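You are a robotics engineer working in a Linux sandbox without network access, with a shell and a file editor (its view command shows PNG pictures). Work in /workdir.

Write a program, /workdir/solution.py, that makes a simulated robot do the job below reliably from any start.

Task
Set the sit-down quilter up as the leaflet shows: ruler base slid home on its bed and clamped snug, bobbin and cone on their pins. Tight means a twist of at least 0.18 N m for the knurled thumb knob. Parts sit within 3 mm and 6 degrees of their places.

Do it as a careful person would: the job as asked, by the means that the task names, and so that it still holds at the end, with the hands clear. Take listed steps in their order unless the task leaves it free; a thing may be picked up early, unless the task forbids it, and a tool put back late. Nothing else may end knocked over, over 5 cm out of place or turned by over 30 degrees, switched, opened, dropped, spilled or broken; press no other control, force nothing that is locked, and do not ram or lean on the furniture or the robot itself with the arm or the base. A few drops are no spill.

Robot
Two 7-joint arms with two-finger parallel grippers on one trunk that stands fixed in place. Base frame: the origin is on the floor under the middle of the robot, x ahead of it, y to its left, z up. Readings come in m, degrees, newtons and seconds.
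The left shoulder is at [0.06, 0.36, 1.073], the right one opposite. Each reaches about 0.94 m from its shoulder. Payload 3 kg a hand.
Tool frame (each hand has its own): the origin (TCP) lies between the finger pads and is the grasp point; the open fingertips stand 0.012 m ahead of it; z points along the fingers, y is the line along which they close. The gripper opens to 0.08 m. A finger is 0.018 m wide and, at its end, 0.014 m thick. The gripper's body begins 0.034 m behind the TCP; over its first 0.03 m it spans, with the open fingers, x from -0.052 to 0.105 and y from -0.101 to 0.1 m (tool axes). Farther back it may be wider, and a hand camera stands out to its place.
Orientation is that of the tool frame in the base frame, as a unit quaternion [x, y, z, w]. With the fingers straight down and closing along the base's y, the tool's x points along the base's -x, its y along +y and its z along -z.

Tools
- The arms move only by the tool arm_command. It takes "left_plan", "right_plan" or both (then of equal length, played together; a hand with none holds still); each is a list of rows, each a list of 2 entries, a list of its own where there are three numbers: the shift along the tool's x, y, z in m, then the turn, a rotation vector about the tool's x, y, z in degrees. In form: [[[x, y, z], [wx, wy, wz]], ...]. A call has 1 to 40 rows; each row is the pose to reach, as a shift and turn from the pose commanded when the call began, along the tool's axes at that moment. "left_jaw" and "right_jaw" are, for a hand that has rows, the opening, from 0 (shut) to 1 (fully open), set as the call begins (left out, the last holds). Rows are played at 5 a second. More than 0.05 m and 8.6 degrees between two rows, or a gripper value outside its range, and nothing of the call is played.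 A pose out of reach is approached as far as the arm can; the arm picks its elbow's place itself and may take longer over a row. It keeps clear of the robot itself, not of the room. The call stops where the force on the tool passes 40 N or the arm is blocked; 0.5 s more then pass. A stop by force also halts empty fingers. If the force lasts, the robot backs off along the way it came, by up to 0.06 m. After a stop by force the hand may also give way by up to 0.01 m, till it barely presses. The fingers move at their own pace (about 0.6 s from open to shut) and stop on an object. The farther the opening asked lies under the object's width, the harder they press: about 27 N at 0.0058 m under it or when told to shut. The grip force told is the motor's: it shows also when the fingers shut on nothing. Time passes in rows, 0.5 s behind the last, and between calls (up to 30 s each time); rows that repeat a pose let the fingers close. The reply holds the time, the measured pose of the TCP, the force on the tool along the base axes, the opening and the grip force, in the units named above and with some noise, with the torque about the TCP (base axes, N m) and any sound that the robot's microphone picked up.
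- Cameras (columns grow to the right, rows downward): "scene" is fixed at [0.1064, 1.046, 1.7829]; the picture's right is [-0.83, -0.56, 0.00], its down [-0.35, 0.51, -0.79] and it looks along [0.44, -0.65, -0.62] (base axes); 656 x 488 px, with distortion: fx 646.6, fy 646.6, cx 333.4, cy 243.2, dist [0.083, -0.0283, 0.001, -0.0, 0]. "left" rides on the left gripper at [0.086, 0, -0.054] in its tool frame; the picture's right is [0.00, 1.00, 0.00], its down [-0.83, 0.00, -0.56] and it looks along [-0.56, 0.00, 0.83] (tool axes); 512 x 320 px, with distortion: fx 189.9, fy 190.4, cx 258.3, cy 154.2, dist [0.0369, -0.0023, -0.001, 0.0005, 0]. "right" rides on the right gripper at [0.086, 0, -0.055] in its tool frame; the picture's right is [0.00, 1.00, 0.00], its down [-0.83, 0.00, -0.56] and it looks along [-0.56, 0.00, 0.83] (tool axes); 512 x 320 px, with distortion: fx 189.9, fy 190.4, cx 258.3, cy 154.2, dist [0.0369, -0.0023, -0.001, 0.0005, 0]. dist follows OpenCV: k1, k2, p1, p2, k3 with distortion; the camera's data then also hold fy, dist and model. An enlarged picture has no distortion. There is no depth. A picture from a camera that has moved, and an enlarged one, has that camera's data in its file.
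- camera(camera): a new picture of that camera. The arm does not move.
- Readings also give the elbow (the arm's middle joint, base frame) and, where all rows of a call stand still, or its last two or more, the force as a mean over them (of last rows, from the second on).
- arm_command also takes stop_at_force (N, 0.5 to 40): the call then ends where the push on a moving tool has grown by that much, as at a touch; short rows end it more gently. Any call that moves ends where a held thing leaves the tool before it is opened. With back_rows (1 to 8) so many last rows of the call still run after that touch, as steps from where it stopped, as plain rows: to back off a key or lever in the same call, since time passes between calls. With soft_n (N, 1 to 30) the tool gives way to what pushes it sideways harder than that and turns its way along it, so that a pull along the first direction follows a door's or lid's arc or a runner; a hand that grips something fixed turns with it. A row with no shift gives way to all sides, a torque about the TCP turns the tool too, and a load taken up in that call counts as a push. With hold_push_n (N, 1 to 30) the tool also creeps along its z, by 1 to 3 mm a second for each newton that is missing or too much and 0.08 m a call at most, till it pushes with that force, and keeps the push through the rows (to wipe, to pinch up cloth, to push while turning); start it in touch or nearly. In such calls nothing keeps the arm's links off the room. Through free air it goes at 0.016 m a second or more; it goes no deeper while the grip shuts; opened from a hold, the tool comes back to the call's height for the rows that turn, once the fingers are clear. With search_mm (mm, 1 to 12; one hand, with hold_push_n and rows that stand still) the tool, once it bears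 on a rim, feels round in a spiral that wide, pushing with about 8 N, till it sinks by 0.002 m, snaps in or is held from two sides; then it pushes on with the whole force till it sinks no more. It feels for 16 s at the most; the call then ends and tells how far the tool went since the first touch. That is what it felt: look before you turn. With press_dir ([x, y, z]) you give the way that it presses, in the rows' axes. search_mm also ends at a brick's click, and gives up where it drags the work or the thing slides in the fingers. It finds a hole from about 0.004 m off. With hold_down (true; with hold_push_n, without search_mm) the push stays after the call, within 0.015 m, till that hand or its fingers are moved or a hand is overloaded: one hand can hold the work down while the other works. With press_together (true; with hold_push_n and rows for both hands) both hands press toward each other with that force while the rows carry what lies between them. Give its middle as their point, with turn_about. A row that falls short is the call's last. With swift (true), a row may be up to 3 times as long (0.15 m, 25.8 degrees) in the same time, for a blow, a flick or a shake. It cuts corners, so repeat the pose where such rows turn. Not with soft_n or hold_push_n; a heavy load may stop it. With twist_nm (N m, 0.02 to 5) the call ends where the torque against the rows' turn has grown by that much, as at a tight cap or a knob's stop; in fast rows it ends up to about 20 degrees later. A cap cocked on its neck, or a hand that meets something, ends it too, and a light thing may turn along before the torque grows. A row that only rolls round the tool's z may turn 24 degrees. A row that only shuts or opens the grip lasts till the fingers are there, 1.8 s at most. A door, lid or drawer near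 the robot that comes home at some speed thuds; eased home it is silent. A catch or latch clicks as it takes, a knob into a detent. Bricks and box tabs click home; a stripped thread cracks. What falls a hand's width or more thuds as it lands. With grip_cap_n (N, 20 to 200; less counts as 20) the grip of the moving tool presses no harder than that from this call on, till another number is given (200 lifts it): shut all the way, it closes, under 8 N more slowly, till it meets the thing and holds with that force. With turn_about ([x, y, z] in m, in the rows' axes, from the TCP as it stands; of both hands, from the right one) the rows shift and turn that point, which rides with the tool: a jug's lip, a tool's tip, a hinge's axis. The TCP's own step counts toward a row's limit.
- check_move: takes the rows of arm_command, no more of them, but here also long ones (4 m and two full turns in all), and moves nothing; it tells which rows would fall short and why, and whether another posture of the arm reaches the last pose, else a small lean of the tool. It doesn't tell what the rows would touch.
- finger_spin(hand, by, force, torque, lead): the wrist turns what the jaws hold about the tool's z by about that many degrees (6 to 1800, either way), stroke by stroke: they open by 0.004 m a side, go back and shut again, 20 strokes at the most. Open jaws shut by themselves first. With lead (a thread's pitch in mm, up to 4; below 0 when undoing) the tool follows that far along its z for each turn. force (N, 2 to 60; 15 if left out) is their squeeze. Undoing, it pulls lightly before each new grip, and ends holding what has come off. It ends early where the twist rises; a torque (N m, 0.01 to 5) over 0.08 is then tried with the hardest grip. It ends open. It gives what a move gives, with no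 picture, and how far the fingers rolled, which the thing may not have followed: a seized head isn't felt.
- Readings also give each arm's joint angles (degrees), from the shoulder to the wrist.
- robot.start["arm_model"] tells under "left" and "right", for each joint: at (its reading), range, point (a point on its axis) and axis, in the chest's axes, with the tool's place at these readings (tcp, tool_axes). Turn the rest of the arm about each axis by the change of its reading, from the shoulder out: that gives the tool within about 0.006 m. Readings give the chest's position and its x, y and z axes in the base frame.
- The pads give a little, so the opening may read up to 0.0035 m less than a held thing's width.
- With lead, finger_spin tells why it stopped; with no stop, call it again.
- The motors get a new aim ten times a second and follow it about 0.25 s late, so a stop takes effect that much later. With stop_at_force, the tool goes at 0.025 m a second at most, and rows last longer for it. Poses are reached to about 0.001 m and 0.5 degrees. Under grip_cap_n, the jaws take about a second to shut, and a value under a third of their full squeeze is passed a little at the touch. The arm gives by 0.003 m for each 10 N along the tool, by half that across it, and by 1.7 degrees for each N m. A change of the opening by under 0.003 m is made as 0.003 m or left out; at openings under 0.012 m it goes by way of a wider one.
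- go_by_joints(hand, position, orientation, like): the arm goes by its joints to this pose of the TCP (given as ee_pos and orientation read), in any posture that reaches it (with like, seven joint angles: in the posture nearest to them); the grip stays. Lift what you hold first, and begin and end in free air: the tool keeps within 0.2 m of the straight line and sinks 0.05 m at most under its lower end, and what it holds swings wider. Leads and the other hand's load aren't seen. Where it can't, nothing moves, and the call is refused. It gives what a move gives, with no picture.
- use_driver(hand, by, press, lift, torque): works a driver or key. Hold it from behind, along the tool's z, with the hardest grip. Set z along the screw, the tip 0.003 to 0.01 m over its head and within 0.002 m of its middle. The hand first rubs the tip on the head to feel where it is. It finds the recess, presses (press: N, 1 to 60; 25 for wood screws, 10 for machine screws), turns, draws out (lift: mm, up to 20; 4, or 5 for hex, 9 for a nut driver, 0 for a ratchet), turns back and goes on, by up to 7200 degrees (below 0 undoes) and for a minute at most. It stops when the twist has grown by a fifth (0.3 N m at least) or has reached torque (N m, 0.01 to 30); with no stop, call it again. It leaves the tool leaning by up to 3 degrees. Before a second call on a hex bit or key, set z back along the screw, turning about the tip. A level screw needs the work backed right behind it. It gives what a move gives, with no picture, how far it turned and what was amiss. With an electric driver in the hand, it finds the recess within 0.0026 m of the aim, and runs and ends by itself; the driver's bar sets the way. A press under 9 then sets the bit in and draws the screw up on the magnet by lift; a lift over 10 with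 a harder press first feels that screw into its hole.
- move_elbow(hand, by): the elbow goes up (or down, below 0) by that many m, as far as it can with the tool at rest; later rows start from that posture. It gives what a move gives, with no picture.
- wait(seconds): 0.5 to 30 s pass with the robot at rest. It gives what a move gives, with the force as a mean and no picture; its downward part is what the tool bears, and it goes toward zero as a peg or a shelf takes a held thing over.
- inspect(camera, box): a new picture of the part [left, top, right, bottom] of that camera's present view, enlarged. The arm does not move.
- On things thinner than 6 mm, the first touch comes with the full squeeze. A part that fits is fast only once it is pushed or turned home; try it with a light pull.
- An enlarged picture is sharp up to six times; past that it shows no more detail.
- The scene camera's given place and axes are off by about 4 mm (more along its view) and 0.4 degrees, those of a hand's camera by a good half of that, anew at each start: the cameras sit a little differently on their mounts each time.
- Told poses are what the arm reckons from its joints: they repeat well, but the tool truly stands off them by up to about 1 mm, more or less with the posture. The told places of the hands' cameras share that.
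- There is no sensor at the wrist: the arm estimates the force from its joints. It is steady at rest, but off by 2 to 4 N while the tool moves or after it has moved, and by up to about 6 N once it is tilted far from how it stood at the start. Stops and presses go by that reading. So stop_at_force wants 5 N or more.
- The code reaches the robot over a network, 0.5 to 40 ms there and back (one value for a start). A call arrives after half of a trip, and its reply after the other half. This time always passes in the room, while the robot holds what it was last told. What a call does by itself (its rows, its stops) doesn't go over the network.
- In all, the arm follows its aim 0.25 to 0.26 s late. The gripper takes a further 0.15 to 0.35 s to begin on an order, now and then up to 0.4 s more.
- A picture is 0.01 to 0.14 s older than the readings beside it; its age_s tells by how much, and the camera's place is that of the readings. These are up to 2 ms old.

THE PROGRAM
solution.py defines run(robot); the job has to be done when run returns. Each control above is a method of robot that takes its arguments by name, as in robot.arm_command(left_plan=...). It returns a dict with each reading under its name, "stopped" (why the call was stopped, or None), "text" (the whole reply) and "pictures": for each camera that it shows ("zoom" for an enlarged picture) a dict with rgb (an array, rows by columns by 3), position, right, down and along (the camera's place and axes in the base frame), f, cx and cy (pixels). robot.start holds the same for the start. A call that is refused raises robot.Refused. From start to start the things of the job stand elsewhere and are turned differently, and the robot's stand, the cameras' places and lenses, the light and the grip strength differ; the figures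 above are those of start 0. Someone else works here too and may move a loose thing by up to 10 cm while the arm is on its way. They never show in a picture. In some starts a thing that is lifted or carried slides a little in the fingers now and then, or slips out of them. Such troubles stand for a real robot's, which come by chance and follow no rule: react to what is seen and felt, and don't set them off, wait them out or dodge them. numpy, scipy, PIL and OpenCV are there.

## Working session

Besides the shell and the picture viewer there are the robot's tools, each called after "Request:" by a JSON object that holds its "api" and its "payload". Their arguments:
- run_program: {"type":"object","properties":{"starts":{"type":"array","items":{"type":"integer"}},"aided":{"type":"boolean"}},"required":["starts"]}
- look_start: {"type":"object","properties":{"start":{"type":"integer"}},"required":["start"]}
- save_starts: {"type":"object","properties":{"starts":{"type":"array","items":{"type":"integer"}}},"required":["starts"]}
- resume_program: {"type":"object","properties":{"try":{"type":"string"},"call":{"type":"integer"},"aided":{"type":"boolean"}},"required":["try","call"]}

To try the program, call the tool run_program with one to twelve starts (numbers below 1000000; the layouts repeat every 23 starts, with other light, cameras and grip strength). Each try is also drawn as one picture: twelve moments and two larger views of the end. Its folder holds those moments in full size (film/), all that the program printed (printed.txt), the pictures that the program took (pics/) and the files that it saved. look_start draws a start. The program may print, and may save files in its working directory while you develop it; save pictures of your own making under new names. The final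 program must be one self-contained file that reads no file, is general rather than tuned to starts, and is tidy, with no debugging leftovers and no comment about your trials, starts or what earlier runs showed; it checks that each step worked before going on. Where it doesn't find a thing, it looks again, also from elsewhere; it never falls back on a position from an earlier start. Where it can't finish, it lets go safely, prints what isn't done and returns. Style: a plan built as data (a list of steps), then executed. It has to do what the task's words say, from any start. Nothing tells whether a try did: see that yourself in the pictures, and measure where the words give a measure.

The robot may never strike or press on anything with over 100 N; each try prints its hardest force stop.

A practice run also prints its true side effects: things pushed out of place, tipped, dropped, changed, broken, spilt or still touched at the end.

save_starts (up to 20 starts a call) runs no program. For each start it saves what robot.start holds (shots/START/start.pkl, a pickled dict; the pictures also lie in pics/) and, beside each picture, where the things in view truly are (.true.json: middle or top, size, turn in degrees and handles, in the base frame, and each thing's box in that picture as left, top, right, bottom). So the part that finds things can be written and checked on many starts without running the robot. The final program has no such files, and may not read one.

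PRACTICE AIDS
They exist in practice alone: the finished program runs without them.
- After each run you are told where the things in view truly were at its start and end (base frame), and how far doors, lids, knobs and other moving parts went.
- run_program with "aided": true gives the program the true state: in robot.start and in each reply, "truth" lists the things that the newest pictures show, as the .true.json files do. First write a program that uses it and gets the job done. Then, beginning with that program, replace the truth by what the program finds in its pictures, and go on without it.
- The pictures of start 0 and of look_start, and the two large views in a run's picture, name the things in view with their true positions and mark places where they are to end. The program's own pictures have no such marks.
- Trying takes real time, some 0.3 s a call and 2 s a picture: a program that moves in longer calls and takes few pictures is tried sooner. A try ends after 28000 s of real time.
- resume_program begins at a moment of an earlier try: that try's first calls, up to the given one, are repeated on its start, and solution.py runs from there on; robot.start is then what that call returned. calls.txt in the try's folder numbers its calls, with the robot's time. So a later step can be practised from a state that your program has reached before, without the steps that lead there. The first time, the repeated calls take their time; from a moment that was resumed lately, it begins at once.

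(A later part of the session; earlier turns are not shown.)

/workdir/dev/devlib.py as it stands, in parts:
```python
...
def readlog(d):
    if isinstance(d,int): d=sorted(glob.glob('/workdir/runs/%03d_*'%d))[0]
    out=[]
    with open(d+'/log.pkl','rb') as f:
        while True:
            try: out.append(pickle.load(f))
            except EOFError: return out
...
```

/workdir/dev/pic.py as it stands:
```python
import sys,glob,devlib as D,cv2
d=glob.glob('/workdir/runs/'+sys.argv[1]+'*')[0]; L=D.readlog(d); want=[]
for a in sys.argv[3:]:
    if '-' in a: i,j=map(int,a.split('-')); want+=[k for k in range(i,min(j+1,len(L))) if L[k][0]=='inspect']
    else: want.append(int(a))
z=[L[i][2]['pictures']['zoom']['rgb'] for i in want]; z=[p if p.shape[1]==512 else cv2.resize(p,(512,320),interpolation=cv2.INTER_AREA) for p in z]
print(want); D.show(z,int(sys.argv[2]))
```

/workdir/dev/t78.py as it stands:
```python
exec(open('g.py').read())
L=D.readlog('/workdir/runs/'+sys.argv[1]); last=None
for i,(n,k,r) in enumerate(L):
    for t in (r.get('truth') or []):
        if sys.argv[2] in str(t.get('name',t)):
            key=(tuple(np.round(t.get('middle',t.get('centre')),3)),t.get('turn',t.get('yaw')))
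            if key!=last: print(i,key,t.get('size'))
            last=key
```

```bash
cd /workdir/dev && for s in 29 37; do echo == $s; awk '/FORCED DROP ruler/{f=1} f' ../runs/063_start$s/trace.txt | grep -E "FORCED|TROUBLE|match ruler|close|plan|STOP|right_jaw': 0.0|left_jaw': 0.0" | cut -c1-140 | awk '!s[$0]++' | head -32;  python3 t78.py 063_start$s ruler | tail -5; done
```

```text
== 29
FORCED DROP ruler base [0.63  0.39  0.842] over 0.042
[165] arm l10 t258 [0.5946,0.3392,0.884] F[-1.74,-0.04,-2.05] M[-0.27,-0.16,-0.19] g0.0067/41.2 q[-40,22,52,138,-106,56,57] {'left_jaw': 0.0
TROUBLE the left arm was stopped on its way (forced drop)
[179] arm l6 t281 [0.495,0.3266,0.743] F[-0.09,0.79,0.08] M[0.26,-0.22,-0.37] g0.0056/41.0 q[-11,60,34,138,-126,120,83] {'left_jaw': 0.0} 
FORCED DROP ruler base [0.572 0.391 0.81 ] over 0.045
[183] arm l10 t289 [0.5279,0.3314,0.8229] F[-0.79,0.4,-3.65] M[0.08,-0.46,-0.15] g0.0059/41.3 q[-22,36,43,145,-120,95,75] {'left_jaw': 0.0} 
[193] arm l6 t307 [0.495,0.3273,0.7431] F[-2.32,-0.64,-1.99] M[0.09,-0.36,-0.04] g0.0056/40.7 q[-12,60,34,138,-126,121,82] {'left_jaw': 0.0}
[199] go_ l0 t315 [0.6482,0.3467,0.9348] F[-2.0,0.9,-0.7] M[0.07,-0.14,-0.27] g0.0/31.4 q[-54,24,60,127,-80,44,30]  STOP stopped (left hand)
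TROUBLE the left arm was stopped on its way (stopped (left hand): the held thing left the tool; the commanded pose is now the measured one)
    match ruler base [0.671 0.382 0.746] 0.74 0.0
    match ruler base [0.671 0.382 0.746] 0.74 0.14
    match ruler base [0.568 0.408 0.752] 0.74 0.07
    match ruler base [0.568 0.408 0.752] 0.74 0.12
    match ruler base [0.696 0.408 0.752] 0.74 0.1
    match ruler base [0.696 0.408 0.752] 0.74 0.33
    match ruler base [0.824 0.408 0.752] 0.74 0.13
    match ruler base [0.569 0.268 0.752] 0.74 0.07
    match ruler base [0.569 0.268 0.752] 0.74 0.05
    match ruler base [0.697 0.268 0.752] 0.74 0.0
    match ruler base [0.697 0.268 0.752] 0.74 0.09
    match ruler base [0.825 0.268 0.752] 0.74 0.0
    match ruler base [0.569 0.128 0.752] 0.74 0.15
    match ruler base [0.569 0.128 0.752] 0.74 0.0
    match ruler base [0.697 0.128 0.752] 0.74 0.08
    match ruler base [0.697 0.128 0.752] 0.74 0.01
    match ruler base [0.825 0.128 0.752] 0.74 0.07
    match ruler base [0.825 0.128 0.752] 0.74 0.03
    match ruler base [ 0.569 -0.012  0.752] 0.74 0.13
    match ruler base [ 0.569 -0.012  0.752] 0.74 0.09
    match ruler base [ 0.697 -0.012  0.752] 0.74 0.34
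    match ruler base [ 0.697 -0.012  0.752] 0.74 0.09
    match ruler base [0.671 0.382 0.746] 0.74 0.07
196 ((np.float64(0.618), np.float64(0.422), np.float64(0.83)), 145.0) [0.23, 0.087, 0.186]
197 ((np.float64(0.645), np.float64(0.422), np.float64(0.839)), 146.0) [0.23, 0.087, 0.186]
198 ((np.float64(0.667), np.float64(0.413), np.float64(0.843)), 147.0) [0.23, 0.087, 0.186]
199 ((np.float64(0.725), np.float64(0.492), np.float64(0.793)), 155.0) [0.23, 0.087, 0.186]
200 ((np.float64(0.725), np.float64(0.493), np.float64(0.792)), 157.0) [0.23, 0.087, 0.186]
== 37
FORCED DROP ruler base [0.659 0.585 0.86 ] over 0.048
[171] arm l10 t268 [0.6295,0.5431,0.9146] F[-1.32,-0.22,-0.34] M[-0.15,-0.25,-0.01] g0.0/25.2 q[-75,29,59,128,-106,35,30] {'left_jaw': 0.0} 
TROUBLE the left arm was stopped on its way (forced drop)
    match ruler base [0.658 0.585 0.746] 0.74 0.82
    match ruler base [0.658 0.585 0.746] 0.74 0.1
plan ruler base left 0.19 1 [[-0.0, 0.0, -1.0], [-0.0, -0.0, -1.0]]
  close ruler base 0.86 0.75 [ 0.0011  0.0008 -0.0008]
  close ruler base 0.89 0.76 [-0.0001  0.     -0.0003]
[189] arm l6 t292 [0.6021,0.5798,0.8129] F[-2.0,-0.79,1.89] M[-0.18,-0.41,-0.05] g0.0267/31.7 q[-14,30,-8,119,8,31,31] {'left_jaw': 0.0} 
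FORCED DROP ruler base [0.541 0.586 0.761] over 0.014
[196] arm l10 t302 [0.5176,0.5915,0.8323] F[-2.86,-1.03,6.83] M[-0.17,-0.08,-0.11] g0.0/24.9 q[-17,19,-9,135,7,26,23] {'left_jaw': 0.0} 
    match ruler base [0.542 0.586 0.746] 0.74 0.79
    match ruler base [0.542 0.586 0.746] 0.74 0.08
[212] arm l9 t329 [0.5001,0.5195,0.7425] F[-10.83,-8.34,2.75] M[-0.13,-0.43,0.23] g0.0295/0.1 q[-22,49,14,144,-147,106,88] {'stop_at_force':
TROUBLE the ruler base's edge could not be gripped
    match ruler base [0.549 0.581 0.746] 0.74 0.79
    match ruler base [0.549 0.581 0.746] 0.74 0.09
[230] arm l9 t356 [0.5001,0.5206,0.7425] F[-9.21,-6.77,1.84] M[-0.15,-0.52,0.31] g0.0304/0.0 q[-21,49,14,144,-146,106,88] {'stop_at_force': 
    match ruler base [0.549 0.581 0.746] 0.74 0.78
    match ruler base [0.549 0.581 0.746] 0.74 0.08
[247] arm l9 t381 [0.5,0.519,0.7423] F[-9.01,-6.79,0.64] M[0.05,-0.61,0.41] g0.0301/0.0 q[-21,49,14,144,-146,106,88] {'stop_at_force': 12} S
[264] arm l9 t405 [0.5002,0.5193,0.7427] F[-9.7,-7.73,1.48] M[0.05,-0.66,0.36] g0.0295/0.0 q[-21,50,14,144,-146,106,88] {'stop_at_force': 12
192 ((np.float64(0.582), np.float64(0.579), np.float64(0.799)), 147.0) [0.23, 0.087, 0.186]
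193 ((np.float64(0.539), np.float64(0.584), np.float64(0.8)), 145.0) [0.23, 0.087, 0.186]
194 ((np.float64(0.539), np.float64(0.584), np.float64(0.799)), 145.0) [0.23, 0.087, 0.186]
195 ((np.float64(0.539), np.float64(0.584), np.float64(0.783)), 145.0) [0.23, 0.087, 0.186]
196 ((np.float64(0.546), np.float64(0.58), np.float64(0.783)), 145.0) [0.23, 0.087, 0.186]
```

```bash
cd /workdir/dev && awk '/held thing left/{f=1} f' ../runs/063_start29/trace.txt | grep -vE "match ruler.* 0\.[0-3][0-9]?$|go_ " | cut -c1-150 | head -24; python3 - <<'E'
import devlib as D
L=D.readlog('/workdir/runs/063_start29')
print([t for t in L[-1][2].get('truth',[]) if 'ruler' in t['name']], [ (i,[t for t in r.get('truth',[]) if 'ruler' in t['name']]) for i,(n,k,r) in enumerate(L) if n=='inspect' and i>200][:1])
E
python3 pic.py 063_start29 3 200-240
```

```text
       ['stopped (left hand): the held thing left the tool; the commanded pose is now the measured one']
TROUBLE the left arm was stopped on its way (stopped (left hand): the held thing left the tool; the commanded pose is now the measured one)
[200] arm l6 t317 [0.6478,0.3462,0.9344] F[-2.01,0.56,-0.86] M[0.2,-0.17,-0.2] g0.018/0.1 q[-54,25,60,127,-80,44,30] {'left_jaw': 0.22} 
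[201] arm l6 t320 [0.6314,0.3309,0.9678] F[0.68,0.09,-1.33] M[0.08,-0.16,-0.06] g0.018/0.1 q[-58,16,66,130,-71,42,26] {'stop_at_force': 15} 
[204] arm l3 t324 [0.6522,0.3679,1.0476] F[-0.72,0.67,0.47] M[0.09,-0.44,-0.01] g0.0797/0.2 q[-56,35,69,96,-29,85,19] {'left_jaw': 1.0} 
[209] arm l3 t333 [0.5815,0.1276,1.028] F[-2.45,0.94,-0.37] M[-0.07,-0.51,0.05] g0.0797/0.0 q[-38,30,70,105,-22,76,40] {'left_jaw': 1.0} 
[216] arm l3 t345 [0.8235,0.1866,1.0198] F[-1.97,-0.14,-0.96] M[0.2,-0.51,0.05] g0.0797/0.0 q[-10,54,46,58,-43,77,-63] {'left_jaw': 1.0} 
[222] arm l3 t355 [0.4505,0.5202,1.1405] F[-0.44,-0.04,0.06] M[0.01,-0.44,0.05] g0.0797/0.0 q[-35,-25,11,134,5,71,-27] {'left_jaw': 1.0} 
[225] arm r3 t361 [0.6063,-0.0455,0.9071] F[0.49,-0.69,-0.06] M[0.12,0.15,-0.1] g0.0799/0.1 q[33,22,-3,120,-6,26,34] {'right_jaw': 1.0} 
[231] arm r3 t372 [0.4501,-0.52,1.1398] F[0.23,-1.14,-1.22] M[0.15,0.3,-0.36] g0.0799/0.0 q[8,-28,-26,133,-12,72,-12] {'right_jaw': 1.0} 
[234] arm r3 t376 [0.8258,-0.3568,1.0622] F[1.14,-0.52,-1.24] M[0.17,0.5,-0.04] g0.0799/0.1 q[7,42,-7,60,-5,74,-86] {'right_jaw': 1.0} 
[241] arm r3 t382 [0.5866,-0.3118,1.0329] F[0.95,0.56,-0.27] M[-0.16,0.24,-0.13] g0.0799/0.0 q[4,4,1,118,0,67,5] {'right_jaw': 1.0} 
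    match ruler base [ 0.569 -0.152  0.752] 0.74 0.68
[245] arm l6 t387 [0.4499,0.5199,1.1399] F[0.3,-0.14,-1.25] M[-0.16,-0.23,-0.1] g0.0304/0.1 q[-35,-25,11,134,5,71,-27] {'left_jaw': 0.375} 
[251] arm l3 t397 [0.4785,-0.1894,0.9142] F[-1.61,1.01,0.49] M[0.04,-0.34,-0.19] g0.0304/0.0 q[49,34,12,98,-56,54,-171] {'left_jaw': 0.375} 
[252] arm l9 t400 [0.5071,-0.1812,0.8746] F[-0.59,-1.33,-0.08] M[0.35,-0.3,0.0] g0.0304/0.1 q[48,39,11,96,-59,51,-170] {'stop_at_force': 12} 
[253] arm l3 t401 [0.5078,-0.1804,0.8746] F[-1.01,-1.74,-0.26] M[0.28,-0.36,-0.06] g0.0304/0.1 q[47,39,11,96,-59,51,-170]  
[254] arm l6 t403 [0.5077,-0.1804,0.8746] F[-1.01,-1.74,-0.27] M[0.28,-0.35,-0.06] g0.0/28.4 q[47,39,11,96,-59,51,-170] {'left_jaw': 0.0} 
[255] arm l6 t405 [0.5077,-0.1804,0.8746] F[-1.0,-1.73,-0.27] M[0.28,-0.35,-0.07] g0.0301/0.1 q[47,39,11,96,-59,51,-170] {'left_jaw': 0.375} 
[256] arm l4 t407 [0.4783,-0.1882,0.9143] F[-0.82,-0.39,-2.08] M[0.08,-0.58,-0.04] g0.0301/0.0 q[48,34,13,98,-57,54,-171]  
TROUBLE the ruler base's edge could not be gripped
[262] arm l3 t418 [0.4493,0.5199,1.1403] F[-1.24,-0.62,0.14] M[0.19,-0.41,0.05] g0.0796/0.1 q[-12,-25,-9,134,-4,71,-19] {'left_jaw': 1.0} 
[263] arm r3 t420 [0.5865,-0.3122,1.0326] F[0.23,0.39,-0.67] M[-0.1,0.19,-0.4] g0.0799/0.1 q[4,4,1,118,0,67,5] {'right_jaw': 1.0} 
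    match ruler base [ 0.549 -0.177  0.813] 0.74 0.71
[{'name': 'slotted ruler base', 'centre': [0.725, 0.493, 0.792], 'size': [0.23, 0.087, 0.186], 'yaw': 157.0, 'tilt': 37, 'foot_top_z': [0.692, 0.893]}] [(205, [{'name': 'slotted ruler base', 'centre': [0.725, 0.493, 0.792], 'size': [0.23, 0.087, 0.186], 'yaw': 157.0, 'tilt': 37, 'foot_top_z': [0.692, 0.893]}])]
[205, 206, 207, 210, 211, 212, 217, 218, 219, 226, 227, 228, 235, 236, 237]
```

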